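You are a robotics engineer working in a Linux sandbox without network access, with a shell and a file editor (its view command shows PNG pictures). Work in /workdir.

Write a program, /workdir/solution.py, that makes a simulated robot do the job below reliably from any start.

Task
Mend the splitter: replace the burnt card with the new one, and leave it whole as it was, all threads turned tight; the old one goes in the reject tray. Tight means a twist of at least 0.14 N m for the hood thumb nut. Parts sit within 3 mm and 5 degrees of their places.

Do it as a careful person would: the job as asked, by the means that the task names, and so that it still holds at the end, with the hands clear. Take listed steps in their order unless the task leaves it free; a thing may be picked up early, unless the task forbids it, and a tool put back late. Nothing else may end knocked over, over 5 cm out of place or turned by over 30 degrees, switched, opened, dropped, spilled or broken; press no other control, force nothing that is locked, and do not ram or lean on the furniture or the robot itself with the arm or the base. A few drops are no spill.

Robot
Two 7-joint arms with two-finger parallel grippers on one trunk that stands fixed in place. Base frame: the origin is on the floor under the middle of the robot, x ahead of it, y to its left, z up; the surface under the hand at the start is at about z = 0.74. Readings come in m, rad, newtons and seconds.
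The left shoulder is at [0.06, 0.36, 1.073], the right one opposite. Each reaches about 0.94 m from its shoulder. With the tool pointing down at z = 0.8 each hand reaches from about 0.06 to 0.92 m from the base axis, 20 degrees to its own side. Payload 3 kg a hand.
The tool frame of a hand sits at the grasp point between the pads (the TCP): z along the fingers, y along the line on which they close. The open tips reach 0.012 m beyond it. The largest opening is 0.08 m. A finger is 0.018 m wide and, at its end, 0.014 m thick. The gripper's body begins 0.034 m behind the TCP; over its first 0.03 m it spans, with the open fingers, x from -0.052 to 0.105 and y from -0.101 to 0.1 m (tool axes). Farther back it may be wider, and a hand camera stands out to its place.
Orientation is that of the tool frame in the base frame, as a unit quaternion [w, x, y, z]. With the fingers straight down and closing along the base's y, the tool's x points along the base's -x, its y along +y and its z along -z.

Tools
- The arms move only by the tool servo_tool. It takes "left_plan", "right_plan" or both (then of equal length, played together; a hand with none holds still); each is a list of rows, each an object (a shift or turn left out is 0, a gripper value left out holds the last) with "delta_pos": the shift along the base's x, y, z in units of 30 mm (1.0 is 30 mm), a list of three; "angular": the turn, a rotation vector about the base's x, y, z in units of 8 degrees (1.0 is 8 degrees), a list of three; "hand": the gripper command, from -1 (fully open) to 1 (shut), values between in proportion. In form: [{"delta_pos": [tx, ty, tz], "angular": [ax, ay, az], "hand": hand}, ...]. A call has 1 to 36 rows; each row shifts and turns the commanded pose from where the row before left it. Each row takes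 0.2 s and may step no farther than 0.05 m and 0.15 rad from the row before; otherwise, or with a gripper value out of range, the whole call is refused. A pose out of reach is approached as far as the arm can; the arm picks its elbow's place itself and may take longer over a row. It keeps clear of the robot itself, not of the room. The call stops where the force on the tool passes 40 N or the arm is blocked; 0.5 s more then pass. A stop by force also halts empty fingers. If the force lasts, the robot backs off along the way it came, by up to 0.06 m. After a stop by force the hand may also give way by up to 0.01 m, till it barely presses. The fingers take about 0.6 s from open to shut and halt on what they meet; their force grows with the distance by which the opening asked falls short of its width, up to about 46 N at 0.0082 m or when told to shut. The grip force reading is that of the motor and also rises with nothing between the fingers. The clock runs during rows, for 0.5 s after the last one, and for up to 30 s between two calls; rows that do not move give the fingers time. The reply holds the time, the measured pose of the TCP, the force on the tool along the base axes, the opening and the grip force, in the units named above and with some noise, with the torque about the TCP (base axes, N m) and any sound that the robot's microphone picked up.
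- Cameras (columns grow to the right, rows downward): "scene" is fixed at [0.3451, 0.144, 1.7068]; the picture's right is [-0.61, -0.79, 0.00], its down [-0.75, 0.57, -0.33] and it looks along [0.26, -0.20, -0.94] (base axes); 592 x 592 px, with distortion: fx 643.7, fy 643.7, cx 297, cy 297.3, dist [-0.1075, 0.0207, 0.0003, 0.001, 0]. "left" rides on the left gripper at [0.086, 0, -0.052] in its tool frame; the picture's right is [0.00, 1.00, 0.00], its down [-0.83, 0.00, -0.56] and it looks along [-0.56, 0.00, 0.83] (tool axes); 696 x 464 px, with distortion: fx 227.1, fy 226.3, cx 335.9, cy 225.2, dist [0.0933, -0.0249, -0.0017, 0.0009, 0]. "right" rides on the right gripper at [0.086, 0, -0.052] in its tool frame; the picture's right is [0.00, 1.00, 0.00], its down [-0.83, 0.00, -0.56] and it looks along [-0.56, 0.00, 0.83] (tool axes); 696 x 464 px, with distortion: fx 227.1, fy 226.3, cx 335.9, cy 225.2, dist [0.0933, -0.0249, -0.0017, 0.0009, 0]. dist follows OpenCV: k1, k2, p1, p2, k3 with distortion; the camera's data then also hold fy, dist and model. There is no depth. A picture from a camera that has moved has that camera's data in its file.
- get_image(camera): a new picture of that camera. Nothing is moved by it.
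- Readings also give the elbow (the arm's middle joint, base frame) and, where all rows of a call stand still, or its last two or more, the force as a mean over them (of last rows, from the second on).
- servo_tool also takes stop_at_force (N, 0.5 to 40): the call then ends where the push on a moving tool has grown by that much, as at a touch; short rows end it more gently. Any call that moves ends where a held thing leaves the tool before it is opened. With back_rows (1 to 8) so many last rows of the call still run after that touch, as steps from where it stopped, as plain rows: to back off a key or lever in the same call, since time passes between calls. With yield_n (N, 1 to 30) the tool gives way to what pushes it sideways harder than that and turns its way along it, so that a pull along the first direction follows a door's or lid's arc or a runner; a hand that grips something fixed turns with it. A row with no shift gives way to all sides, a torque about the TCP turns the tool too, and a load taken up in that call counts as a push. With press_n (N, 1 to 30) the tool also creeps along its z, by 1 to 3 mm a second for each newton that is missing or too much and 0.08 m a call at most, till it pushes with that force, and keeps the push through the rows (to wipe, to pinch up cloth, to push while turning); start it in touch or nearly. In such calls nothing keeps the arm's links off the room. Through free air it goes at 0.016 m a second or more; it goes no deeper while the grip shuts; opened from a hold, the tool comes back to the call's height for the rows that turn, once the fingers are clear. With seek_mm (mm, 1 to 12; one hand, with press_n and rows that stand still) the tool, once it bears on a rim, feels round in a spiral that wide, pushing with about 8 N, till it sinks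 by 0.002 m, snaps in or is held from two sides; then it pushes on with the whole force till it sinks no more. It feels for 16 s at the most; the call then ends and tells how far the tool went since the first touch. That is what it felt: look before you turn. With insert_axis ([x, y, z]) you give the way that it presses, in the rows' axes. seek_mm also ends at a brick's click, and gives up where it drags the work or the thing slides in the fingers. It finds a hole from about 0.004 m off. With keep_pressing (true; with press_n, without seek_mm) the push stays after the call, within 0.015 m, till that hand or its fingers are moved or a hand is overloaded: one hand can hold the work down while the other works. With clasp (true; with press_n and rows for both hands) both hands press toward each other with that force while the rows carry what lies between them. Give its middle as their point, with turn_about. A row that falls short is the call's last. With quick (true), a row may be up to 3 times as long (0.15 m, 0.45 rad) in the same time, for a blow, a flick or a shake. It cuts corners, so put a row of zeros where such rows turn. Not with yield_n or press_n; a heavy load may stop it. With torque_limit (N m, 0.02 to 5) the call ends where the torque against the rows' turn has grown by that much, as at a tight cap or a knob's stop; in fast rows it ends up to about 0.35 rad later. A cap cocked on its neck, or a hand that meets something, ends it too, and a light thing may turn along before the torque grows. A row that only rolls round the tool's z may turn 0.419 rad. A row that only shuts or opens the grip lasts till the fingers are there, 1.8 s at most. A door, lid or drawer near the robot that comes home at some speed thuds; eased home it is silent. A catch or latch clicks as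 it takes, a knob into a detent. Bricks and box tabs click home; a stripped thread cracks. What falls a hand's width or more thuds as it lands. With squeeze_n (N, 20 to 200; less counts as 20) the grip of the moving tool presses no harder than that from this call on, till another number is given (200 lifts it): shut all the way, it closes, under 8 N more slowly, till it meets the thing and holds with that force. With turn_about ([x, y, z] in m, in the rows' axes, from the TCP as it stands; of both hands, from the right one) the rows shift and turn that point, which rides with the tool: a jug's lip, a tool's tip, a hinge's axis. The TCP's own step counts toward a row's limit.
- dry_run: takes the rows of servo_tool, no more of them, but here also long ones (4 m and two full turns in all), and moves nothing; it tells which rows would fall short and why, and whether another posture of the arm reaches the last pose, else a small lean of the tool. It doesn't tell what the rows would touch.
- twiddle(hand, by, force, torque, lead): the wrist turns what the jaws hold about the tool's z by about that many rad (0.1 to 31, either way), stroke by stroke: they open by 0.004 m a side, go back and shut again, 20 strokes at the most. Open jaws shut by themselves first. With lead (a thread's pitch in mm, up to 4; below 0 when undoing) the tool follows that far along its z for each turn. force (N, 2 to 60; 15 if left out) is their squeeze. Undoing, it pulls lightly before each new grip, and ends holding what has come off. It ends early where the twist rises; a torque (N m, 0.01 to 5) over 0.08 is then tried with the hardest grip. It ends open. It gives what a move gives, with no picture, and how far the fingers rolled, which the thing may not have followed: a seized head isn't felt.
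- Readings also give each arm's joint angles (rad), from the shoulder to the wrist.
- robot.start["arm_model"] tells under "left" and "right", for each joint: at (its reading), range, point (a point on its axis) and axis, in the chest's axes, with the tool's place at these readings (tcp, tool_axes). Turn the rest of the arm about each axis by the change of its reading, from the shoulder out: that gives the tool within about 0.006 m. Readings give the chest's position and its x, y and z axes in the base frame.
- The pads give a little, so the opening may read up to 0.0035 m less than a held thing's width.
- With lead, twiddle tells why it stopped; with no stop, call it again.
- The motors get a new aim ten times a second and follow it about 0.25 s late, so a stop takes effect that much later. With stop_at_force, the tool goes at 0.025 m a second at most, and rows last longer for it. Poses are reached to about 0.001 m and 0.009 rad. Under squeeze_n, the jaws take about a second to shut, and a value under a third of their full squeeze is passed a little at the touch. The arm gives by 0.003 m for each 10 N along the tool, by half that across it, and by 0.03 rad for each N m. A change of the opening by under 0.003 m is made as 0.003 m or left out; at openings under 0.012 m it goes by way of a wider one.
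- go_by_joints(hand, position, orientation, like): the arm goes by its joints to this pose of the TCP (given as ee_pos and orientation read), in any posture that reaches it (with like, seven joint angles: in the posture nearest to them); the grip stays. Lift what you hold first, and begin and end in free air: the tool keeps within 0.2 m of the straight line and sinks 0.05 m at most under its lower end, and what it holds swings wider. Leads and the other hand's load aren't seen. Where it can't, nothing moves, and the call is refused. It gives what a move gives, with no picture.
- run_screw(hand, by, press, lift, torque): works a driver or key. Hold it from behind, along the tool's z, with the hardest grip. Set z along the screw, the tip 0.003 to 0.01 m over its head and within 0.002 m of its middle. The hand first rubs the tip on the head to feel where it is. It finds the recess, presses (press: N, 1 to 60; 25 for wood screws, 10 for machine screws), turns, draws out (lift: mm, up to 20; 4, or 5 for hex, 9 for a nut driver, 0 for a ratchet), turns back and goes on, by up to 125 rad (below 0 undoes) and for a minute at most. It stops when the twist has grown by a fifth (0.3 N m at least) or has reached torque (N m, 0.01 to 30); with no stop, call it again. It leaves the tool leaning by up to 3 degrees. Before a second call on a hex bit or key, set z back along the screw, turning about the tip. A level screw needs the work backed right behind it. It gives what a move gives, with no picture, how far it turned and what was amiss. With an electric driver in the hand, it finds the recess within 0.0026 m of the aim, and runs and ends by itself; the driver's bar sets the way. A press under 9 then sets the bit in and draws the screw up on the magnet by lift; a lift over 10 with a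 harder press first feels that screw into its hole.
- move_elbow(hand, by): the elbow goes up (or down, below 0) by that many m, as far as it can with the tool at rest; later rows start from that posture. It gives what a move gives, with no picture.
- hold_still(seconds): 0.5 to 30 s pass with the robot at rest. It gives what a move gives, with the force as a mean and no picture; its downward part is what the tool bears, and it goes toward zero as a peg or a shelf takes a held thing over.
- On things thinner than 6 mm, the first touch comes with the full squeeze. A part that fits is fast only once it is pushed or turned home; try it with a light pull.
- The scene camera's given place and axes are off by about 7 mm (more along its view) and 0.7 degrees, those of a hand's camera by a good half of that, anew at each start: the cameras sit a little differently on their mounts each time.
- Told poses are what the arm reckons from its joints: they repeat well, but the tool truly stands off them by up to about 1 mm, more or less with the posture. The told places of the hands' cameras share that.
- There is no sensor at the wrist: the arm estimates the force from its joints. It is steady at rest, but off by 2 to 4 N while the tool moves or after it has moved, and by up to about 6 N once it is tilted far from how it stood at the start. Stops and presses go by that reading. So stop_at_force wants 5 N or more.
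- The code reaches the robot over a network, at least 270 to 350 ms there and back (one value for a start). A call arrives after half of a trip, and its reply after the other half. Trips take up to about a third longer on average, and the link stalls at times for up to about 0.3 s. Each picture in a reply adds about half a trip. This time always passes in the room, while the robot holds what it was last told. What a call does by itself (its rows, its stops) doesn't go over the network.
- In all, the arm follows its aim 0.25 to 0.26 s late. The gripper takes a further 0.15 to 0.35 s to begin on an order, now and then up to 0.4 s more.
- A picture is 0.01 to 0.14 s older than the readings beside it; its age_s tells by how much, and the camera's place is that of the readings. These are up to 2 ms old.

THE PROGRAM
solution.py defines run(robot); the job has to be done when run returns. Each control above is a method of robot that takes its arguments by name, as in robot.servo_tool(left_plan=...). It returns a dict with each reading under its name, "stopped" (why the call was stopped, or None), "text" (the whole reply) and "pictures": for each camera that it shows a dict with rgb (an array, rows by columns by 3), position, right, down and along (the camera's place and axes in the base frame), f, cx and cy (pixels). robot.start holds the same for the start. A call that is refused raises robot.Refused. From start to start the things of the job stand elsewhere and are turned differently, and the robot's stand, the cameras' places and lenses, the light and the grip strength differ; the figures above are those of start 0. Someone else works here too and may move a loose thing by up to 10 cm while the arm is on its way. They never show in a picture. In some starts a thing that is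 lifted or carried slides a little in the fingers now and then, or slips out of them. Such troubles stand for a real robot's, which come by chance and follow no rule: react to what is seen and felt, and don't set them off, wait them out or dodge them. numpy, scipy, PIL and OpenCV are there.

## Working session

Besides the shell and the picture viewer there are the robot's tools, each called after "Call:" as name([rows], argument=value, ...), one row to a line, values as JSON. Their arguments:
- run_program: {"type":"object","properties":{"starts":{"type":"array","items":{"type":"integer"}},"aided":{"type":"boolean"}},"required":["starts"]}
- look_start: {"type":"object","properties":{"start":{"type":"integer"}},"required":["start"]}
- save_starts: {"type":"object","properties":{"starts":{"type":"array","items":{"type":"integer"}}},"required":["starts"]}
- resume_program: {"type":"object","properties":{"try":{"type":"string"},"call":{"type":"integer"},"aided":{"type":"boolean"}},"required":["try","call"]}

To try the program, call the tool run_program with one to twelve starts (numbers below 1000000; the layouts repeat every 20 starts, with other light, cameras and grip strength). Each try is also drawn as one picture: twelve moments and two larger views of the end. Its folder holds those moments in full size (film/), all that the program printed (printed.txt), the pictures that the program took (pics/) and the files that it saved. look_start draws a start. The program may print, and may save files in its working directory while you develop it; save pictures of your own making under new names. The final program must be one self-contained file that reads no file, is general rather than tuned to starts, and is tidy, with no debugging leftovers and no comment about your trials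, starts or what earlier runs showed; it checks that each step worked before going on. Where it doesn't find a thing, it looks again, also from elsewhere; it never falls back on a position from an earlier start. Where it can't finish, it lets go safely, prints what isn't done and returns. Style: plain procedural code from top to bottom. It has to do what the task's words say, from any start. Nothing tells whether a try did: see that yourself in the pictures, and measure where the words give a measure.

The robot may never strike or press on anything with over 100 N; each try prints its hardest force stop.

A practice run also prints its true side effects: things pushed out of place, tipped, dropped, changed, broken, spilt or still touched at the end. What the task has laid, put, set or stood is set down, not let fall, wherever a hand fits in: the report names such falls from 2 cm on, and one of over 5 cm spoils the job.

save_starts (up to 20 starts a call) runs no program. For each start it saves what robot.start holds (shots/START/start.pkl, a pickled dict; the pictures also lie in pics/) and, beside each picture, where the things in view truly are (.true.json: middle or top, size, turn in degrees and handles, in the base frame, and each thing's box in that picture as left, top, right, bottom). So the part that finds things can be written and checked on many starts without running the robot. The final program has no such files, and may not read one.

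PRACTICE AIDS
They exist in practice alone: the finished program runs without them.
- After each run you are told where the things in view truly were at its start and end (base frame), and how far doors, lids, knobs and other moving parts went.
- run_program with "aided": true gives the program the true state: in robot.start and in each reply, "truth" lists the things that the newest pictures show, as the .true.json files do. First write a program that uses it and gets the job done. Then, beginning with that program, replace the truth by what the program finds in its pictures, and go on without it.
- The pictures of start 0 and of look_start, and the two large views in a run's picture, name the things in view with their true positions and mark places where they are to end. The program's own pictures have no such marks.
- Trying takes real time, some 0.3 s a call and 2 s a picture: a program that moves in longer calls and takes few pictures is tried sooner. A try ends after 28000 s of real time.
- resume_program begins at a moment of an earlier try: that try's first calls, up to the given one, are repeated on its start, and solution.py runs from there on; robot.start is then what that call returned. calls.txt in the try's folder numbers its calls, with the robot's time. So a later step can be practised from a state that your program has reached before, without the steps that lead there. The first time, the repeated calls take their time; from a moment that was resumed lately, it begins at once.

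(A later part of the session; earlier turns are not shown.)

View /workdir/tmp/a.png

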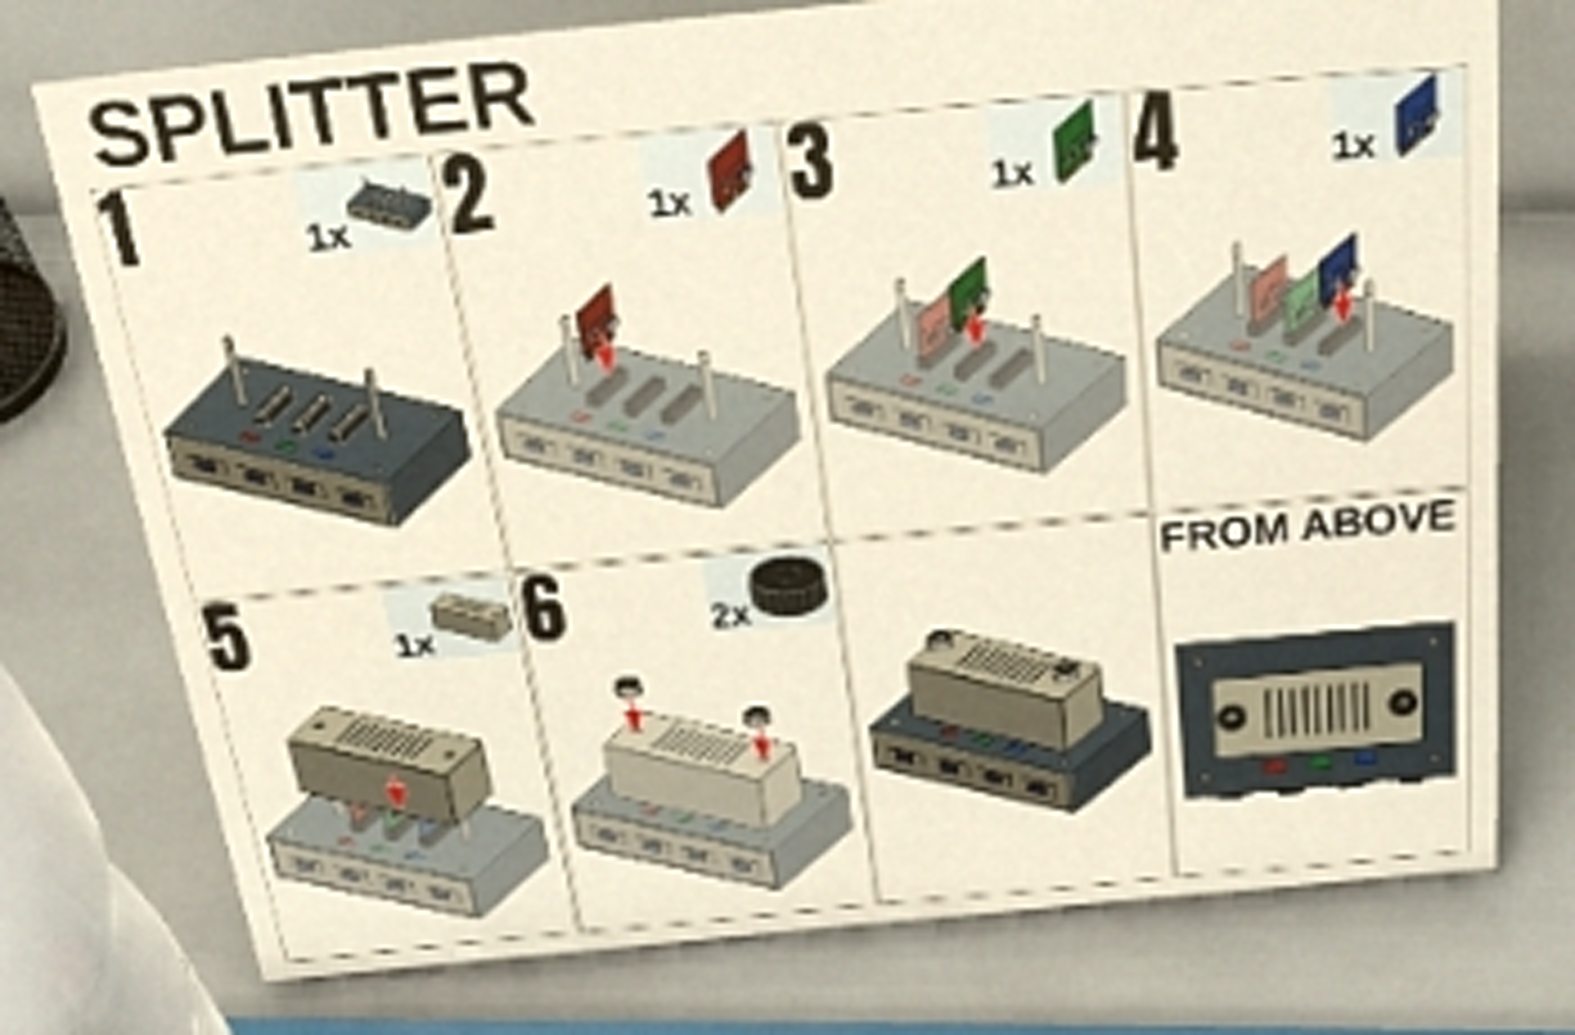

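View /workdir/tmp/b.png

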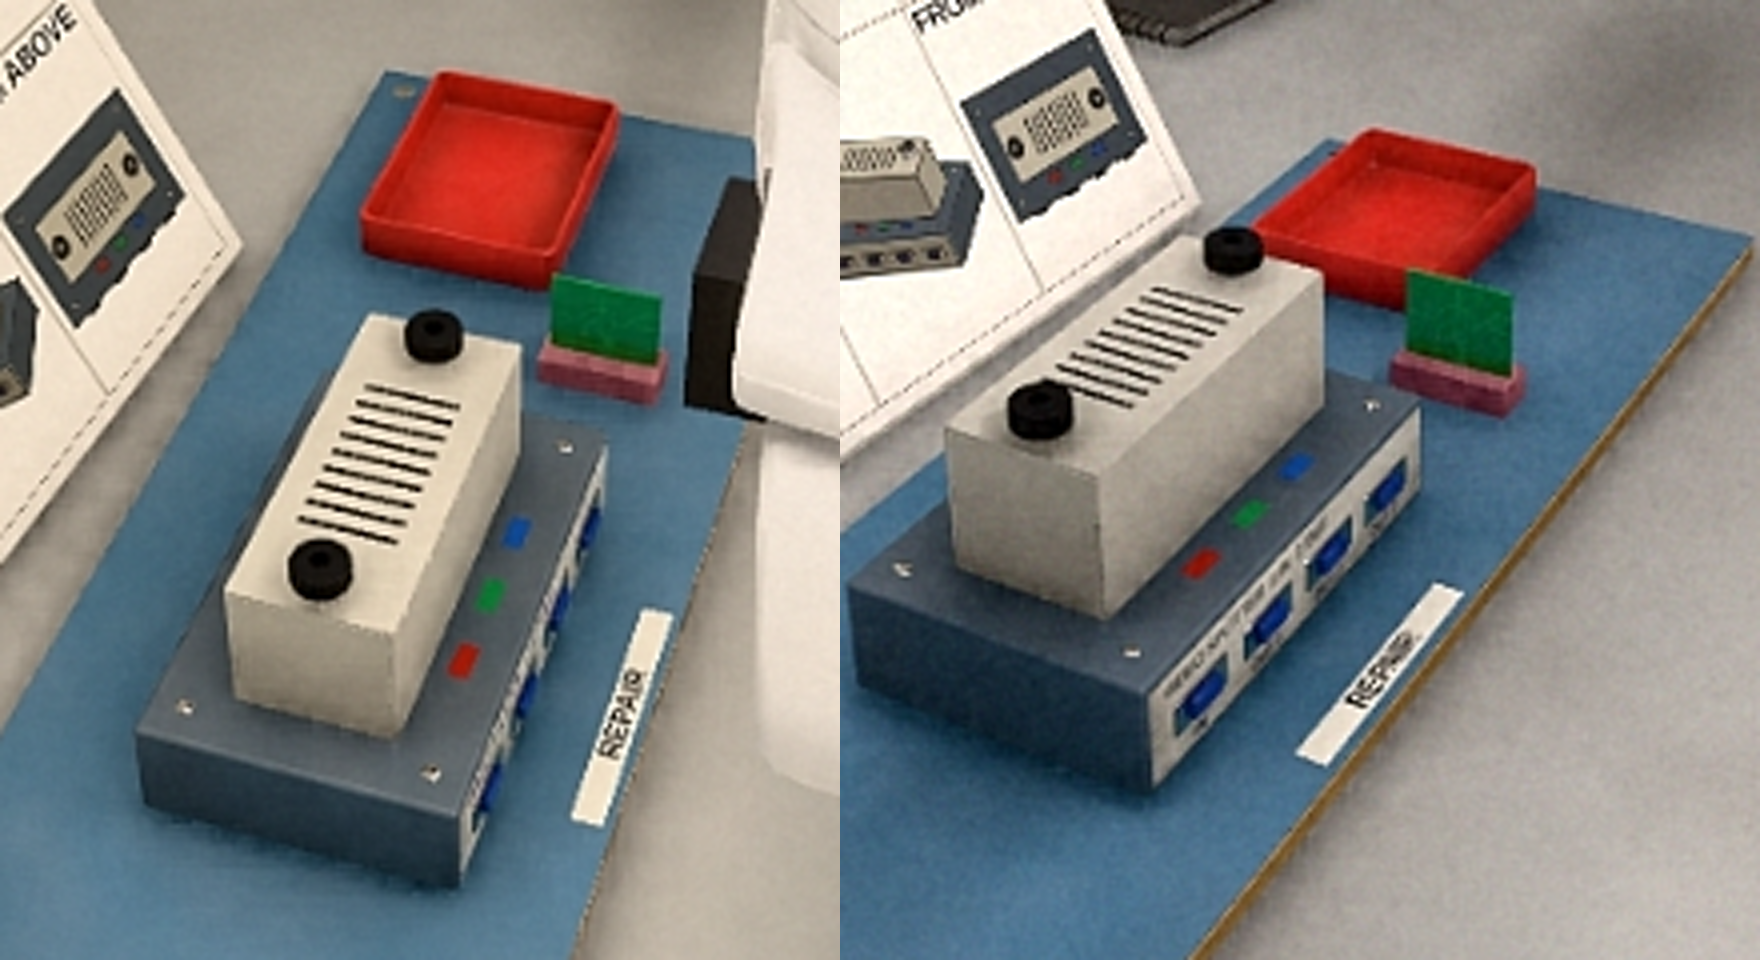

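```bash
cd /workdir; mkdir -p dev; cat > dev/base.py <<'EOF'
import os, pickle, time
import numpy as np, cv2
from scipy.spatial.transform import Rotation as Rot

DOWN = np.array([[-1.,0,0],[0,1,0],[0,0,-1]])
S = {}
def rz(a): return Rot.from_rotvec([0,0,a]).as_matrix()
def ry(a): return Rot.from_rotvec([0,a,0]).as_matrix()
def rx(a): return Rot.from_rotvec([a,0,0]).as_matrix()
def pose(h):
    r=S['last']; q=r[h+'_orientation']
    return np.array(r[h+'_ee_pos']), Rot.from_quat([q[1],q[2],q[3],q[0]]).as_matrix()
def note(r,tag=''):
    if 'left_ee_pos' in r: S['last']=r
    return r
def show(h,tag=''):
    r=S['last']; p,R=pose(h)
    print(f"[{tag}] t={r['time']:.1f} p={np.round(p*1000,1)} rv={np.round(np.degrees(Rot.from_matrix(R@DOWN.T).as_rotvec()),2)} F={r[h+'_force']} M={r[h+'_moment']} w={r[h+'_grip_width']} g={r[h+'_grasp_force']} stop={r['stopped']}")
def hv(w): return float(np.clip(1-2*w/0.08,-1,1))
def move(h,p=None,R=None,w=None,step=0.04,tail=0,**kw):
    p0,R0=pose(h)
    p=p0 if p is None else np.array(p,float)
    R=R0 if R is None else R
    d=p-p0; rv=Rot.from_matrix(R@R0.T).as_rotvec()
    n=int(max(1,np.ceil(np.linalg.norm(d)/step),np.ceil(np.linalg.norm(rv)/0.14)))
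    rows=[{'delta_pos':(d/n/0.03).tolist(),'angular':(rv/n/np.radians(8)).tolist()} for _ in range(n)]
    if w is not None: rows[0]['hand']=hv(w)
    rows+=[{'delta_pos':[0,0,0]} for _ in range(tail)]
    return note(S['robot'].servo_tool(**{h+'_plan':rows},**kw))
def grip(h,w,**kw):
    return note(S['robot'].servo_tool(**{h+'_plan':[{'hand':hv(w)}]},**kw))
def snap(c,tag):
    r=S['robot'].get_image(camera=c)
    note(r)
    d=dict(r['pictures'][c]); d['truth']=r.get('truth'); d['cam']=c
    if c!='scene': d['tool']=pose(c); d['w']=S['last'][c+'_grip_width']
    pickle.dump(d,open(f'snap_{tag}.pkl','wb'))
    return d
def begin(robot):
    S['robot']=robot; S['last']=robot.start
def truth(name,r=None):
    r=r or S['robot'].start
    t=r['truth']
    if isinstance(t,dict): t=t.get('things',t)
    return [x for x in t if x['name']==name and 'centre' in x]
EOF
cat > dev/e1.py <<'EOF'
def run(robot):
    begin(robot)
    print(os.getcwd())
    print(robot.start['truth'])
    H=np.array(truth('card hood')[0]['centre'])
    r=move('left',H+[0.02,0,0.16],DOWN)
    print(r.keys(), r['pictures'].keys()); print(r['text'])
    r=robot.get_image(camera='left'); print(r.keys(), r['pictures'].keys()); print(r['text'])
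    snap('left','a')
    move('left',H+[0.0,0,0.06],DOWN); show('left'); snap('left','b')
    move('left',H+[0.0,0.056,0.06],DOWN); show('left'); snap('left','c')
    move('left',H+[0.0,0.056,0.06],DOWN,w=0.03,tail=3); show('left'); snap('left','d')
    move('left',H+[0.0,0.056,0.06],DOWN,w=0.0,tail=3); show('left'); snap('left','e')
    move('left',H+[0.0,0.25,0.2],DOWN,w=0.08); show('left')
    C=np.array(truth('card')[0]['centre'])
    move('right',C+[0,-0.02,0.15],DOWN); show('right'); snap('right','f')
    move('right',C+[0,-0.03,0.09],rz(np.pi/2)@DOWN); show('right'); snap('right','g')
    print(S['last']['text'])
EOF
cat dev/base.py dev/e1.py > solution.py
```

```text
(no output)
```

Call:
run_program(starts=[0], aided=true)

```text
start 0: the program ran to its end; ended at 21 s after 16 calls; force stops 0; side effects: none; picture: runs/002_start0/film.png
truly, at the start (base frame, m): card hood middle [0.615, 0.07, 0.821], turned -90.0 degrees; card middle [0.58, -0.093, 0.777], turned -90.0 degrees; hood thumb nut middle [0.615, 0.126, 0.852], turned -90.0 degrees; hood thumb nut middle [0.615, 0.014, 0.852], turned -90.0 degrees; reject tray top [0.655, -0.185, 0.755], turned -90.0 degrees; splitter chassis middle [0.613, 0.07, 0.802], turned -90.0 degrees; reject tray middle [0.655, -0.185, 0.762], turned -90.0 degrees; repair board middle [0.625, 0.07, 0.751], turned -90.0 degrees
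truly, at the end (base frame, m): card hood middle [0.615, 0.07, 0.821], turned -90.0 degrees; card middle [0.58, -0.093, 0.777], turned -90.0 degrees; hood thumb nut middle [0.615, 0.126, 0.852], turned -90.0 degrees; hood thumb nut middle [0.615, 0.014, 0.852], turned -90.0 degrees; reject tray top [0.655, -0.185, 0.755], turned -90.0 degrees; reject tray middle [0.655, -0.185, 0.762], turned -90.0 degrees; splitter chassis middle [0.613, 0.07, 0.802], turned -90.0 degrees; repair board middle [0.625, 0.07, 0.751], turned -90.0 degrees; splitter leaflet middle [0.864, 0.023, 0.873], turned -86.0 degrees
res']) dict_keys([])
time: 2.1
left_ee_pos: [0.6359, 0.07, 0.9816]
left_orientation: [0.0, 0.0, 1.0, 0.002]
left_force: [-0.5, 1.7, 0.1]
left_moment: [-0.23, -0.12, 0.02]
left_grip_width: 0.08
left_grasp_force: 0.1
left_joint angles: [0.309, 0.384, 0.176, 1.789, -0.082, 0.977, 0.52]
left_elbow: [0.24, 0.287, 1.3361]
right_ee_pos: [0.4723, -0.2336, 1.1038]
right_orientation: [0.0, 0.0, 1.0, 0.0]
right_force: [0.4, 0.6, 0.1]
right_moment: [0.01, 0.06, -0.07]
right_grip_width: 0.08
right_grasp_force: 0.0
right_joint angles: [0.157, -0.38, 0.127, 2.381, 0.052, 1.138, 0.255]
right_elbow: [0.0179, -0.356, 1.3972]
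left joints allow a turn about the tool's z of: [4.712, -1.571]
chest position: [-0.0, 0.0002, 1.073]
chest axes: [[1.0, -0.0001, 0.0002], [0.0001, 1.0, -0.0002], [-0.0002, 0.0002, 1.0]]
dict_keys(['stopped', 'text', 'taken', 'truth', 'pictures']) dict_keys(['left'])
taken
[] t=4.7 p=[614.3  70.5 881. ] rv=[0. 0. 0.] F=[-0.9, -0.2, 0.9] M=[-0.01, -0.13, 0.0] w=0.08 g=0.0 stop=None
[] t=6.5 p=[615.6 125.6 880.5] rv=[-0.11  0.   -0.11] F=[-0.9, -1.1, 0.4] M=[0.08, -0.25, 0.01] w=0.08 g=0.1 stop=None
[] t=9.3 p=[614.7 126.4 881. ] rv=[0. 0. 0.] F=[-1.2, -0.6, -0.5] M=[0.04, -0.23, -0.06] w=0.0304 g=0.0 stop=None
[] t=11.9 p=[614.7 126.4 881. ] rv=[0. 0. 0.] F=[-1.2, -0.6, -0.5] M=[0.04, -0.24, -0.06] w=0.0 g=32.1 stop=None
[] t=14.6 p=[ 614.9  320.2 1021. ] rv=[-0.23  0.    0.34] F=[-0.9, -0.5, -0.3] M=[0.01, -0.17, -0.06] w=0.0798 g=0.1 stop=None
[] t=16.9 p=[ 580.  -112.8  926.7] rv=[-0.11  0.11  0.  ] F=[0.1, 0.9, -1.5] M=[-0.13, 0.14, 0.04] w=0.08 g=0.1 stop=None
[] t=20.7 p=[ 580.3 -123.8  866.7] rv=[-0.13  0.   90.16] F=[0.1, -0.4, -0.7] M=[0.0, 0.11, -0.09] w=0.08 g=0.1 stop=None
time: 20.7
left_ee_pos: [0.6144, 0.3197, 1.0213]
left_orientation: [0.0, -0.003, 1.0, -0.001]
left_force: [-0.4, 0.3, 0.4]
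left_moment: [-0.04, -0.1, -0.13]
left_grip_width: 0.0798
left_grasp_force: 0.1
left_joint angles: [0.019, 0.077, 0.054, 2.107, -0.003, 0.958, 0.08]
left_elbow: [0.1663, 0.3531, 1.382]
right_ee_pos: [0.5803, -0.1238, 0.8667]
right_orientation: [0.0, 0.708, -0.706, 0.001]
right_force: [0.1, -0.4, -0.7]
right_moment: [0.0, 0.11, -0.09]
right_grip_width: 0.08
right_grasp_force: 0.1
right_joint angles: [0.01, 0.408, 0.414, 2.138, -0.271, 0.644, -0.96]
right_elbow: [0.254, -0.325, 1.333]
right joints allow a turn about the tool's z of: [3.84, -3.142]
chest position: [0.0001, -0.0, 1.073]
chest axes: [[1.0, 0.0, 0.0001], [0.0, 1.0, 0.0], [-0.0001, 0.0, 1.0]]
```

```bash
cd /workdir; ls -R runs/002_start0; head -c 3000 runs/002_start0/printed.txt; cat runs/002_start0/calls.txt
```

```text
runs/002_start0:
calls.txt
film
film.png
pics
printed.txt
snap_a.pkl
snap_b.pkl
snap_c.pkl
snap_d.pkl
snap_e.pkl
snap_f.pkl
snap_g.pkl
solution.py

runs/002_start0/film:
00_0s.png
01_0s.png
02_5s.png
03_5s.png
04_5s.png
05_12s.png
06_12s.png
07_17s.png
08_17s.png
09_17s.png
10_21s.png
11_21s.png

runs/002_start0/pics:
000_left.json
000_left.png
000_right.json
000_right.png
000_scene.json
000_scene.png
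002_left.json
002_left.png
003_left.json
003_left.png
005_left.json
005_left.png
008_left.json
008_left.png
010_left.json
010_left.png
013_left.json
013_left.png
017_right.json
017_right.png
019_right.json
019_right.png
/workdir/runs/002_start0
[{'name': 'card hood', 'centre': [0.615, 0.07, 0.821], 'size': [0.136, 0.056, 0.052], 'yaw': -90.0, 'tilt': 0, 'foot_top_z': [0.795, 0.847]}, {'name': 'card', 'centre': [0.58, -0.093, 0.777], 'size': [0.007, 0.044, 0.043], 'yaw': -90.0, 'tilt': 0, 'foot_top_z': [0.756, 0.799]}, {'name': 'hood thumb nut', 'centre': [0.615, 0.126, 0.852], 'size': [0.02, 0.02, 0.011], 'yaw': -90.0, 'tilt': 0, 'foot_top_z': [0.847, 0.858]}, {'name': 'hood thumb nut', 'centre': [0.615, 0.014, 0.852], 'size': [0.02, 0.02, 0.011], 'yaw': -90.0, 'tilt': 0, 'foot_top_z': [0.847, 0.858]}, {'name': 'reject tray', 'top': [0.655, -0.185, 0.755], 'size': [0.102, 0.077], 'yaw': -90.0}, {'name': 'splitter chassis', 'centre': [0.613, 0.07, 0.802], 'size': [0.18, 0.114, 0.102], 'yaw': -90.0, 'tilt': 0, 'foot_top_z': [0.751, 0.853]}, {'name': 'reject tray', 'centre': [0.655, -0.185, 0.762], 'size': [0.11, 0.085, 0.022], 'yaw': -90.0, 'tilt': 0, 'foot_top_z': [0.751, 0.773]}, {'name': 'repair board', 'centre': [0.625, 0.07, 0.751], 'size': [0.66, 0.21, 0.023], 'yaw': -90.0, 'tilt': 0, 'foot_top_z': [0.74, 0.763]}]
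dict_keys(['stopped', 'text', 'time', 'left_ee_pos', 'left_orientation', 'left_force', 'left_moment', 'left_grip_width', 'left_grasp_force', 'left_joint angles', 'left_elbow', 'right_ee_pos', 'right_orientation', 'right_force', 'right_moment', 'right_grip_width', 'right_grasp_force', 'right_joint angles', 'right_elbow', "left joints allow a turn about the tool's z of", 'chest position', 'chest axes', 'truth', 'pictures']) dict_keys([])
time: 2.1
left_ee_pos: [0.6359, 0.07, 0.9816]
left_orientation: [0.0, 0.0, 1.0, 0.002]
left_force: [-0.5, 1.7, 0.1]
left_moment: [-0.23, -0.12, 0.02]
left_grip_width: 0.08
left_grasp_force: 0.1
left_joint angles: [0.309, 0.384, 0.176, 1.789, -0.082, 0.977, 0.52]
left_elbow: [0.24, 0.287, 1.3361]
right_ee_pos: [0.4723, -0.2336, 1.1038]
right_orientation: [0.0, 0.0, 1.0, 0.0]
right_force: [0.4, 0.6, 0.1]
right_moment: [0.01, 0.06, -0.07]
right_grip_width: 0.08
right_grasp_force: 0.0
right_joint angles: [0.157, -0.38, 0.127, 2.381, 0.052, 1.138, 0.255]
right_elbow: [0.0179, -0.356, 1.3972]
left joints allow a turn about the tool's z of: [4.712, -1.571]
chest position: [-0.0, 0.0002, 1.073]
chest axes: [[1.0, -0.0001, 0.0002], [0.0001, 1.0, -0.0002], [-0.0002, 0.0002, 1.0]]
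dict_keys(['stopped', 'text', 'taken', 'truth', 'pictures']) dict_keys(['left'])
taken
[] t=4.7 p=[614.3  70.5 881. ] rv=[0. 0. 0.] F=[-0.9, -0.2, 0.9] M=[-0.01, -0.13, 0.0] w=0.08 g=0.0 stop=None
[] t=6.5 p=[615.6 125.6 880.5] rv=[-0.11  0.   -0.11] F=[-0.9, -1.1, 0.4] M=[0.08, -0.25, 0.01] w=0.08 g=0.1 stop=None
[] t=9.3 p=[614.7 126.4 881. ] rv=[0. 0. 0.] F=[-1.2, -0.6, -0.5] M=[0.04, -0.23, -0.06] w=0.0304 g=0.0 stop=None
[] t=11.9 p=[614.7 126.4 881. ] rv=[0. 0. 0.] F=[-1.2, -0.6, -0.5] M=[0.04, -0.24, -0.06] w=0.0 g=32.1 stop=None
[] t=14.6 p=[ 614.9  320.2 1021. ] rv=[-0.23  0.    0.34] F=[-0.9, -0.5, -0.3] M=[0.01, -0.17, -0.06] w=0.0798 g=0.11 2.1 s servo_tool
2 2.6 s get_image
3 3.1 s get_image
4 4.7 s servo_tool
5 5.1 s get_image
6 6.5 s servo_tool
7 7.0 s get_image
8 9.3 s servo_tool
9 9.7 s get_image
10 11.9 s servo_tool
11 12.3 s get_image
12 14.6 s servo_tool
13 16.9 s servo_tool
14 17.3 s get_image
15 20.7 s servo_tool
16 21.1 s get_image
```

```bash
cd /workdir; cat > dev/mont.py <<'EOF'
import sys,cv2,numpy as np,pickle
def load(f):
    if f.endswith('.pkl'): return pickle.load(open(f,'rb'))['rgb'][...,::-1].copy()
    return cv2.imread(f)
def mont(files,out,cols=2,scale=1.0,crop=None):
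    ims=[]
    for f in files:
        a=load(f)
        if crop: a=a[crop[1]:crop[3],crop[0]:crop[2]]
        a=cv2.resize(a,None,fx=scale,fy=scale,interpolation=cv2.INTER_CUBIC if scale>1 else cv2.INTER_AREA)
        cv2.putText(a,'/'.join(f.split('/')[-3:]).replace('runs/','').replace('pics/','').replace('snap_','')[-34:],(3,14),0,0.5,(0,255,255),1)
        ims.append(a)
    h=max(a.shape[0] for a in ims); w=max(a.shape[1] for a in ims)
    ims=[cv2.copyMakeBorder(a,0,h-a.shape[0],0,w-a.shape[1],0) for a in ims]
    while len(ims)%cols: ims.append(np.zeros_like(ims[0]))
    cv2.imwrite(out,np.vstack([np.hstack(ims[i:i+cols]) for i in range(0,len(ims),cols)]))
if __name__=='__main__':
    import argparse
    p=argparse.ArgumentParser(); p.add_argument('files',nargs='+'); p.add_argument('-o',default='tmp/m.png'); p.add_argument('-c',type=int,default=2); p.add_argument('-s',type=float,default=1); p.add_argument('-k',default=None)
    a=p.parse_args(); mont(a.files,a.o,a.c,a.s,[int(x) for x in a.k.split(',')] if a.k else None)
EOF
python3 dev/mont.py runs/002_start0/snap_{a,b,d,e,f,g}.pkl -s 1.2
```

```text
(no output)
```

View /workdir/tmp/m.png

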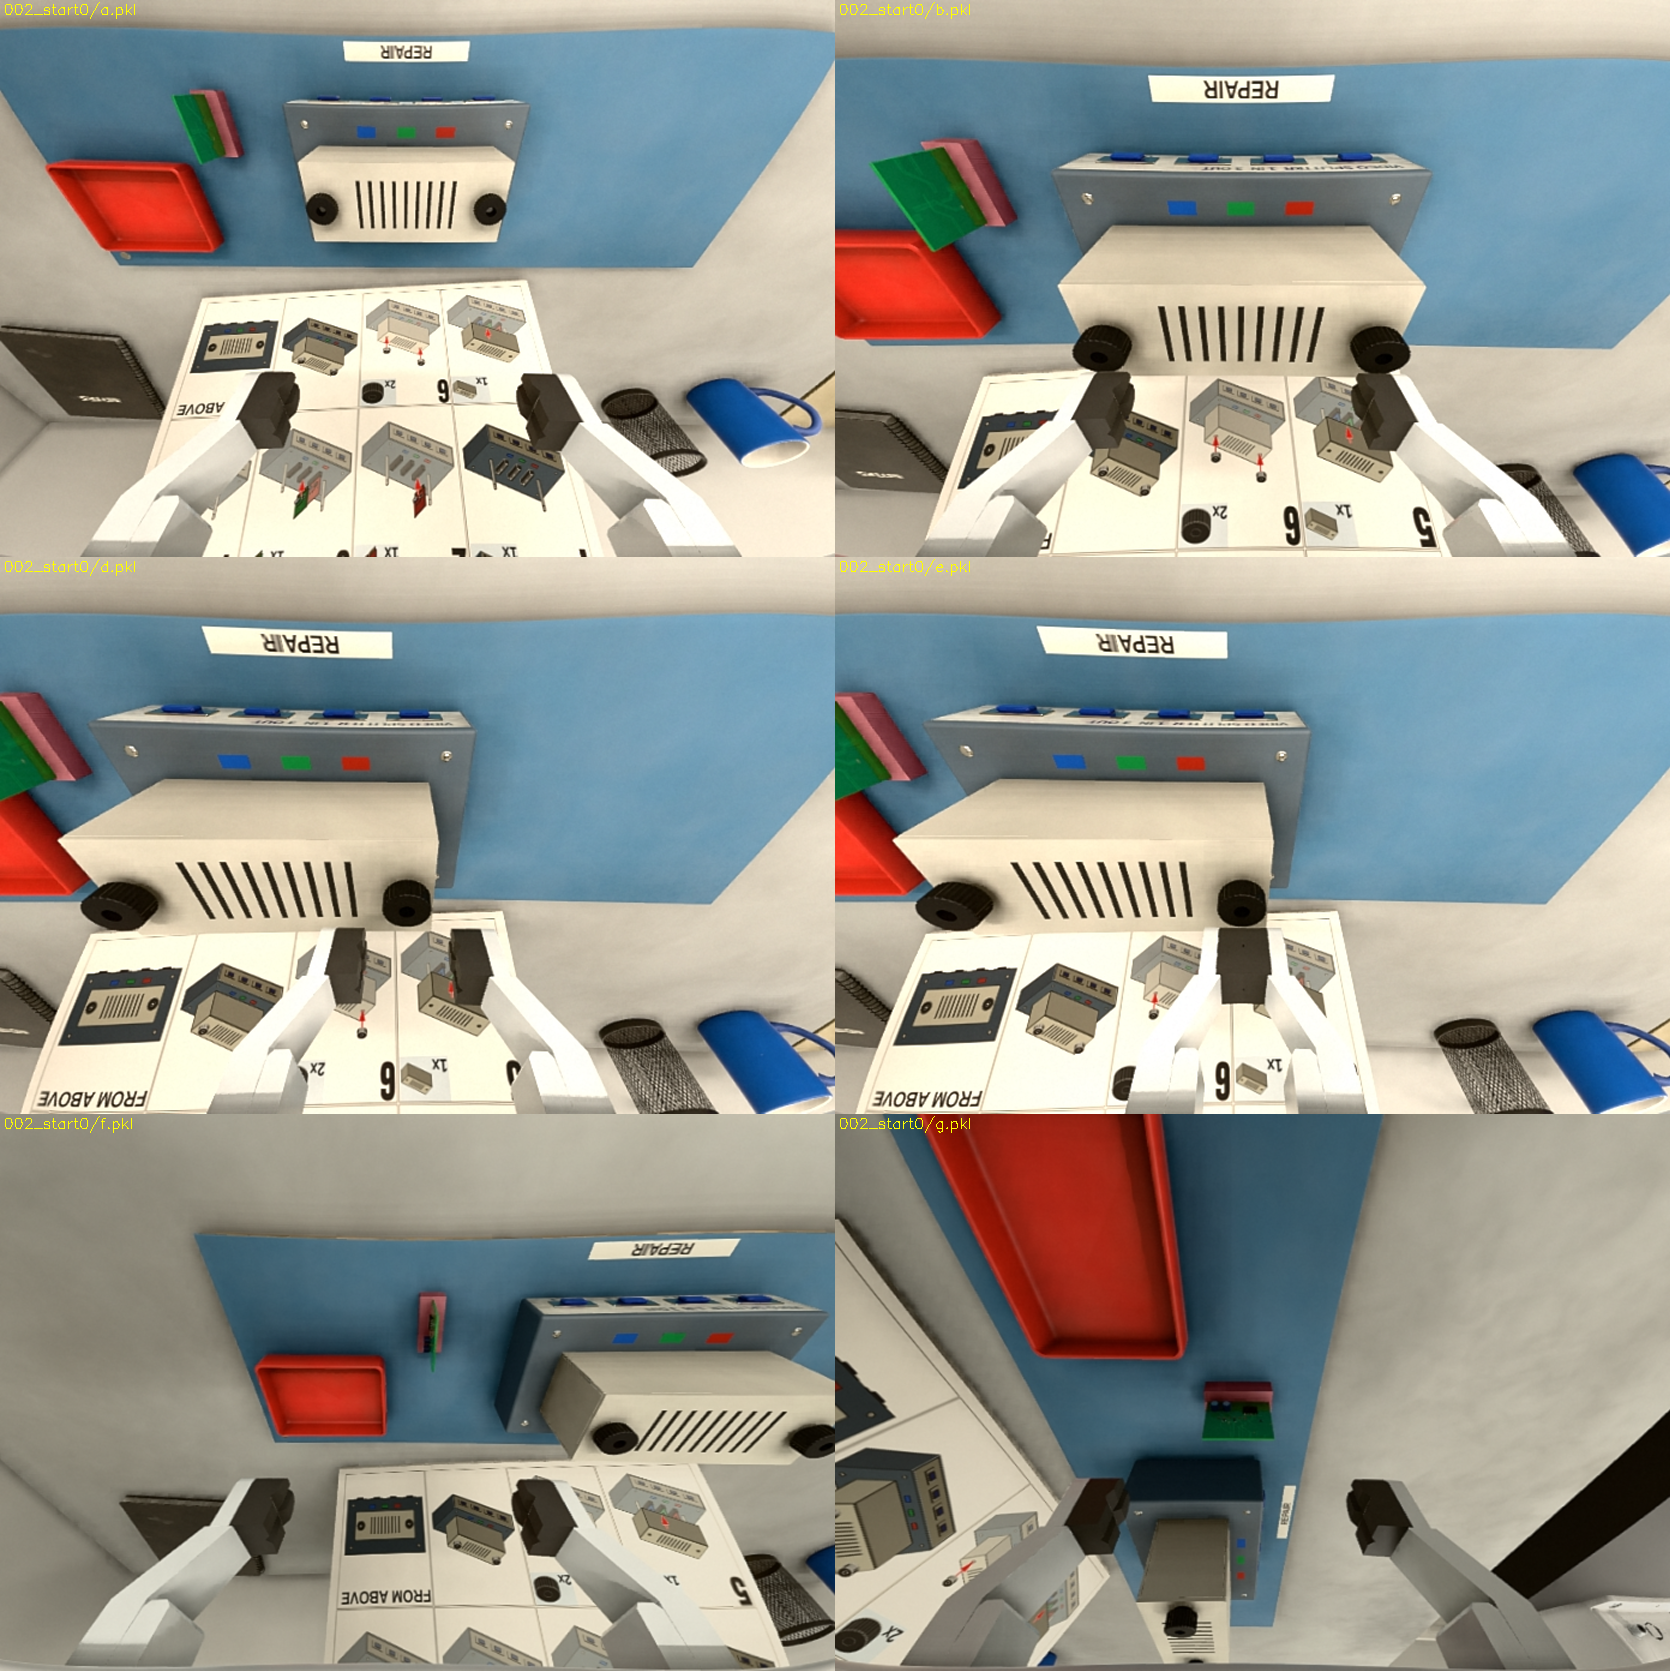

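```bash
cd /workdir; cat > dev/e2.py <<'EOF'
def txt(r):
    print('   TEXT:',[l for l in r['text'].split('\n') if not l.startswith(('left_','right_','chest','time'))], [ (k,v) for k,v in r.items() if not k.startswith(('left_','right_','chest','time','text','truth','pictures'))])
def run(robot):
    begin(robot)
    H=np.array(truth('card hood')[0]['centre'])
    h='left'
    N=H+[0,0.056,0]
    move(h,[N[0],N[1],0.89],DOWN,w=0.034,tail=1); show(h)
    move(h,[N[0],N[1],0.8605],DOWN,step=0.015,tail=1); show(h); snap(h,'a')
    for i in range(4):
        r=note(robot.twiddle(hand=h,by=-31,force=20,torque=0.4,lead=-1.0)); show(h,'tw'); txt(r)
        d=snap(h,f't{i}'); print([t for t in d['truth'] if 'nut' in t['name']])
        if r[h+'_grip_width']<0.0215: break
EOF
cat dev/base.py dev/e2.py > solution.py
```

```text
(no output)
```

Call:
run_program(starts=[0], aided=true)

```text
start 0: the program ran to its end; ended at 177 s after 9 calls; force stops 0; side effects: vs nut0 is still touched; picture: runs/003_start0/film.png
truly, at the start (base frame, m): card hood middle [0.615, 0.07, 0.821], turned -90.0 degrees; card middle [0.58, -0.093, 0.777], turned -90.0 degrees; hood thumb nut middle [0.615, 0.126, 0.852], turned -90.0 degrees; hood thumb nut middle [0.615, 0.014, 0.852], turned -90.0 degrees; reject tray top [0.655, -0.185, 0.755], turned -90.0 degrees; splitter chassis middle [0.613, 0.07, 0.802], turned -90.0 degrees; reject tray middle [0.655, -0.185, 0.762], turned -90.0 degrees; repair board middle [0.625, 0.07, 0.751], turned -90.0 degrees
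truly, at the end (base frame, m): card hood middle [0.615, 0.07, 0.821], turned -90.0 degrees; card middle [0.58, -0.093, 0.777], turned -90.0 degrees; hood thumb nut middle [0.615, 0.127, 0.863], turned -166.0 degrees; hood thumb nut middle [0.615, 0.014, 0.852], turned -90.0 degrees; reject tray top [0.655, -0.185, 0.755], turned -90.0 degrees; splitter chassis middle [0.613, 0.07, 0.802], turned -90.0 degrees; repair board middle [0.625, 0.07, 0.751], turned -90.0 degrees; splitter leaflet middle [0.864, 0.023, 0.873], turned -86.0 degrees; reject tray middle [0.655, -0.185, 0.762], turned -90.0 degrees
[] t=2.3 p=[615.2 126.3 890. ] rv=[0.11 0.   0.  ] F=[-0.9, 1.0, -0.3] M=[-0.13, -0.13, 0.02] w=0.0338 g=0.1 stop=None
[] t=3.8 p=[615.1 126.5 860.7] rv=[ 0.    0.   -0.11] F=[-1.3, -0.7, 1.0] M=[0.16, -0.25, -0.01] w=0.0338 g=0.1 stop=None
[tw] t=69.3 p=[614.9 126.2 863.3] rv=[  0.13  -0.13 110.11] F=[-0.6, -0.1, -0.2] M=[0.05, -0.18, -0.11] w=0.0315 g=0.2 stop=None
   TEXT: ['fingers rolled: -14.486', 'strokes: 6'] [('stopped', None), ('fingers rolled', -14.486), ('strokes', 6)]
[{'name': 'hood thumb nut', 'centre': [0.615, 0.126, 0.855], 'size': [0.02, 0.02, 0.011], 'yaw': 19.0, 'tilt': 0, 'foot_top_z': [0.849, 0.86]}, {'name': 'hood thumb nut', 'centre': [0.615, 0.014, 0.852], 'size': [0.02, 0.02, 0.011], 'yaw': -90.0, 'tilt': 0, 'foot_top_z': [0.847, 0.858]}]
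[tw] t=144.3 p=[615.1 126.3 866.2] rv=[  0.27   0.67 110.2 ] F=[-0.1, 1.2, 0.0] M=[-0.09, 0.01, -0.12] w=0.0313 g=0.0 stop=None
   TEXT: ['fingers rolled: -15.708', 'strokes: 6'] [('stopped', None), ('fingers rolled', -15.708), ('strokes', 6)]
[{'name': 'hood thumb nut', 'centre': [0.615, 0.126, 0.857], 'size': [0.02, 0.02, 0.011], 'yaw': -163.0, 'tilt': 0, 'foot_top_z': [0.852, 0.863]}, {'name': 'hood thumb nut', 'centre': [0.615, 0.014, 0.852], 'size': [0.02, 0.02, 0.011], 'yaw': -90.0, 'tilt': 0, 'foot_top_z': [0.847, 0.858]}]
[tw] t=176.6 p=[615.  126.2 872.5] rv=[  0.27   0.67 110.11] F=[-0.9, 0.0, 0.0] M=[-0.06, -0.17, -0.2] w=0.0191 g=17.9 stop=it has come off its thread and is still held
   TEXT: ['fingers rolled: -6.283', 'strokes: 3', 'stopped: it has come off its thread and is still held'] [('stopped', 'it has come off its thread and is still held'), ('fingers rolled', -6.283), ('strokes', 3)]
[{'name': 'hood thumb nut', 'centre': [0.615, 0.127, 0.863], 'size': [0.02, 0.02, 0.011], 'yaw': -166.0, 'tilt': 1, 'foot_top_z': [0.857, 0.869]}, {'name': 'hood thumb nut', 'centre': [0.615, 0.014, 0.852], 'size': [0.02, 0.02, 0.011], 'yaw': -90.0, 'tilt': 0, 'foot_top_z': [0.847, 0.858]}]
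```

```bash
cd /workdir; cat runs/003_start0/calls.txt; cat >> dev/base.py <<'EOF'
def txt(r):
    print('   TEXT:',[l for l in r['text'].split('\n') if not l.startswith(('left_','right_','chest','time','left j','right j'))])
def tr(d,*names):
    for t in d['truth']:
        if any(n in t['name'] for n in names) and 'centre' in t: print('     T',t['name'],t['centre'],t['size'],t['yaw'],t['tilt'],t['foot_top_z'])
def yaw(a): return rz(np.radians(a))@DOWN
EOF
cat > dev/e3.py <<'EOF'
def run(robot):
    begin(robot)
    H=np.array([0.615,0.07,0.821])
    h='left'
    p,R=pose(h)
    move(h,p+[0,0,0.02]); snap(h,'held0')
    move(h,[H[0]-0.04,H[1]+0.16,0.89],DOWN); snap(h,'held1')
    move(h,[H[0]-0.04,H[1]+0.16,0.775],DOWN); show(h)
    r=move(h,[H[0]-0.04,H[1]+0.16,0.758],DOWN,step=0.004,stop_at_force=5); show(h); txt(r)
    grip(h,0.034); show(h); d=snap(h,'put1'); tr(d,'nut')
    move(h,[H[0]-0.04,H[1]+0.16,0.89],DOWN)
    N=H+[0,-0.056,0]
    move(h,[N[0],N[1],0.89],DOWN,w=0.034,tail=1); show(h)
    move(h,[N[0],N[1],0.8605],DOWN,step=0.015,tail=1); show(h); snap(h,'a')
    for i in range(4):
        r=note(robot.twiddle(hand=h,by=-31,force=20,torque=0.4,lead=-1.0)); show(h,'tw'); txt(r)
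        if r[h+'_grip_width']<0.0215: break
    p,R=pose(h)
    move(h,p+[0,0,0.02])
    move(h,[H[0]+0.02,H[1]+0.16,0.89],DOWN)
    move(h,[H[0]+0.02,H[1]+0.16,0.775],DOWN); show(h)
    r=move(h,[H[0]+0.02,H[1]+0.16,0.758],DOWN,step=0.004,stop_at_force=5); show(h); txt(r)
    grip(h,0.034); show(h); d=snap(h,'put2'); tr(d,'nut')
    move(h,[H[0]+0.02,H[1]+0.16,0.9],DOWN)
    move(h,[H[0]+0.03,H[1],0.9],DOWN,w=0.08); snap(h,'nonuts')
    move(h,[H[0],H[1],0.89],yaw(-90)); snap(h,'nonuts2'); txt(S['last']); print(S['last']['text'])
    move(h,[H[0],H[1],0.835],yaw(-90),step=0.02,tail=1); show(h); snap(h,'hood0')
    r=grip(h,0.0); show(h);  snap(h,'hood1')
    move(h,[H[0],H[1],0.905],yaw(-90),step=0.01,stop_at_force=15); show(h); d=snap(h,'hood2'); tr(d,'card')
    snap('scene','hood2s')
    move(h,[H[0]-0.17,H[1]+0.12,0.905],yaw(-90)); show(h)
    move(h,[H[0]-0.17,H[1]+0.12,0.79],yaw(-90)); show(h)
    r=move(h,[H[0]-0.17,H[1]+0.12,0.77],step=0.004,stop_at_force=6); show(h); txt(r)
    grip(h,0.08); d=snap(h,'hood3'); tr(d,'hood')
    move(h,[H[0]-0.17,H[1]+0.12,0.92],yaw(-90)); show(h)
    move(h,[H[0],H[1],0.90],yaw(-90)); d=snap(h,'open0'); tr(d,'card','chassis')
    move(h,[H[0]+0.02,H[1],0.90],yaw(0)); d=snap(h,'open1')
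    move(h,[H[0]+0.02,H[1]+0.04,0.875],yaw(0)); d=snap(h,'open2')
    move(h,[H[0]+0.02,H[1]-0.04,0.875],yaw(0)); d=snap(h,'open3')
    move(h,[H[0]+0.0,H[1]+0.03,0.875],yaw(90)); d=snap(h,'open4'); snap('scene','opens')
EOF
cat dev/base.py dev/e3.py > solution.py
```

```text
1 2.3 s servo_tool
2 3.8 s servo_tool
3 4.1 s get_image
4 69.3 s twiddle
5 69.7 s get_image
6 144.3 s twiddle
7 144.6 s get_image
8 176.6 s twiddle
9 177.1 s get_image
```

Call:
resume_program(try="003_start0", call=8, aided=true)

```text
start 0: the program ran to its end; ended at 412 s after 50 calls; force stops 2, the hardest at 40 N; side effects: none; picture: runs/004_start0/film.png
truly, at the start (base frame, m): card hood middle [0.615, 0.07, 0.821], turned -90.0 degrees; card middle [0.58, -0.093, 0.777], turned -90.0 degrees; hood thumb nut middle [0.615, 0.126, 0.852], turned -90.0 degrees; hood thumb nut middle [0.615, 0.014, 0.852], turned -90.0 degrees; reject tray top [0.655, -0.185, 0.755], turned -90.0 degrees; splitter chassis middle [0.613, 0.07, 0.802], turned -90.0 degrees; reject tray middle [0.655, -0.185, 0.762], turned -90.0 degrees; repair board middle [0.625, 0.07, 0.751], turned -90.0 degrees
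truly, at the end (base frame, m): card hood middle [0.445, 0.19, 0.766], turned -91.0 degrees; card middle [0.615, 0.097, 0.819], turned -90.0 degrees; card middle [0.58, -0.093, 0.777], turned -90.0 degrees; card middle [0.615, 0.037, 0.819], turned -90.0 degrees; hood thumb nut middle [0.576, 0.23, 0.756], turned 84.0 degrees; hood thumb nut middle [0.635, 0.231, 0.756], turned 80.0 degrees; burnt card middle [0.615, 0.067, 0.819], turned -90.0 degrees; reject tray top [0.655, -0.185, 0.755], turned -90.0 degrees; splitter chassis middle [0.613, 0.07, 0.802], turned -90.0 degrees; repair board middle [0.625, 0.07, 0.751], turned -90.0 degrees; splitter leaflet middle [0.864, 0.023, 0.873], turned -86.0 degrees; reject tray middle [0.655, -0.185, 0.762], turned -90.0 degrees
, 0.255]
right_elbow: [0.0179, -0.356, 1.3972]
left joints allow a turn about the tool's z of: [3.142, -3.665]
chest position: [0.0003, -0.0, 1.073]
chest axes: [[1.0, 0.0, -0.0001], [0.0, 1.0, 0.0], [0.0001, 0.0, 1.0]]
stops so far: 2, the hardest at 40 N
[] t=380.4 p=[615.1  70.  835.3] rv=[  0.13  -0.13 -89.68] F=[0.1, 1.1, 0.5] M=[-0.2, -0.07, -0.01] w=0.08 g=0.1 stop=None
[] t=382.8 p=[615.   70.  835.2] rv=[  0.13  -0.13 -89.68] F=[0.0, 1.1, 0.4] M=[-0.28, -0.02, -0.03] w=0.0559 g=46.8 stop=None
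[] t=387.2 p=[614.3  70.6 904.9] rv=[  0.13  -0.13 -90.16] F=[-0.2, -0.6, -3.5] M=[0.17, -0.03, -0.03] w=0.0559 g=46.1 stop=None
     T card hood [0.614, 0.07, 0.891] [0.136, 0.056, 0.052] -91.0 0 [0.865, 0.917]
     T card [0.58, -0.093, 0.777] [0.007, 0.044, 0.043] -90.0 0 [0.756, 0.799]
     T card [0.615, 0.037, 0.819] [0.007, 0.044, 0.043] -90.0 0 [0.797, 0.84]
[] t=390.4 p=[444.9 189.4 905.3] rv=[ -0.38  -0.   -90.16] F=[-0.6, 0.0, -2.2] M=[-0.13, -0.08, -0.06] w=0.0559 g=46.3 stop=None
[] t=391.9 p=[445.3 190.2 790.4] rv=[ -0.     0.13 -90.16] F=[-1.7, -0.4, -1.0] M=[0.01, -0.2, -0.03] w=0.0559 g=45.6 stop=None
[] t=393.8 p=[445.8 189.6 780.1] rv=[ -0.     0.13 -90.16] F=[-1.0, 0.3, -0.4] M=[0.07, -0.17, 0.01] w=0.0559 g=45.9 stop=stopped in row 5 (left hand): the force on the tool changed by as much as was asked; the commanded pose now lies on the row's line, as far along as the tool got
   TEXT: ['stops so far: 2, the hardest at 40 N', "stopped in row 5 (left hand): the force on the tool changed by as much as was asked; the commanded pose now lies on the row's line, as far along as the tool got"]
     T card hood [0.445, 0.19, 0.766] [0.136, 0.056, 0.052] -91.0 0 [0.74, 0.792]
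     T hood thumb nut [0.576, 0.23, 0.756] [0.02, 0.02, 0.011] 84.0 0 [0.751, 0.762]
     T hood thumb nut [0.635, 0.231, 0.756] [0.02, 0.02, 0.011] 80.0 0 [0.751, 0.762]
[] t=397.5 p=[444.7 190.1 919.7] rv=[  0.     0.13 -89.68] F=[-0.3, -1.0, 0.1] M=[0.11, -0.08, -0.17] w=0.0798 g=0.0 stop=None
     T card hood [0.445, 0.19, 0.766] [0.136, 0.056, 0.052] -91.0 0 [0.74, 0.792]
     T card [0.615, 0.097, 0.819] [0.007, 0.044, 0.043] -90.0 0 [0.797, 0.84]
     T card [0.58, -0.093, 0.777] [0.007, 0.044, 0.043] -90.0 0 [0.756, 0.799]
     T card [0.615, 0.037, 0.819] [0.007, 0.044, 0.043] -90.0 0 [0.797, 0.84]
     T burnt card [0.615, 0.067, 0.819] [0.007, 0.044, 0.043] -90.0 0 [0.797, 0.84]
     T splitter chassis [0.613, 0.07, 0.802] [0.18, 0.114, 0.102] -90.0 0 [0.751, 0.853]
```

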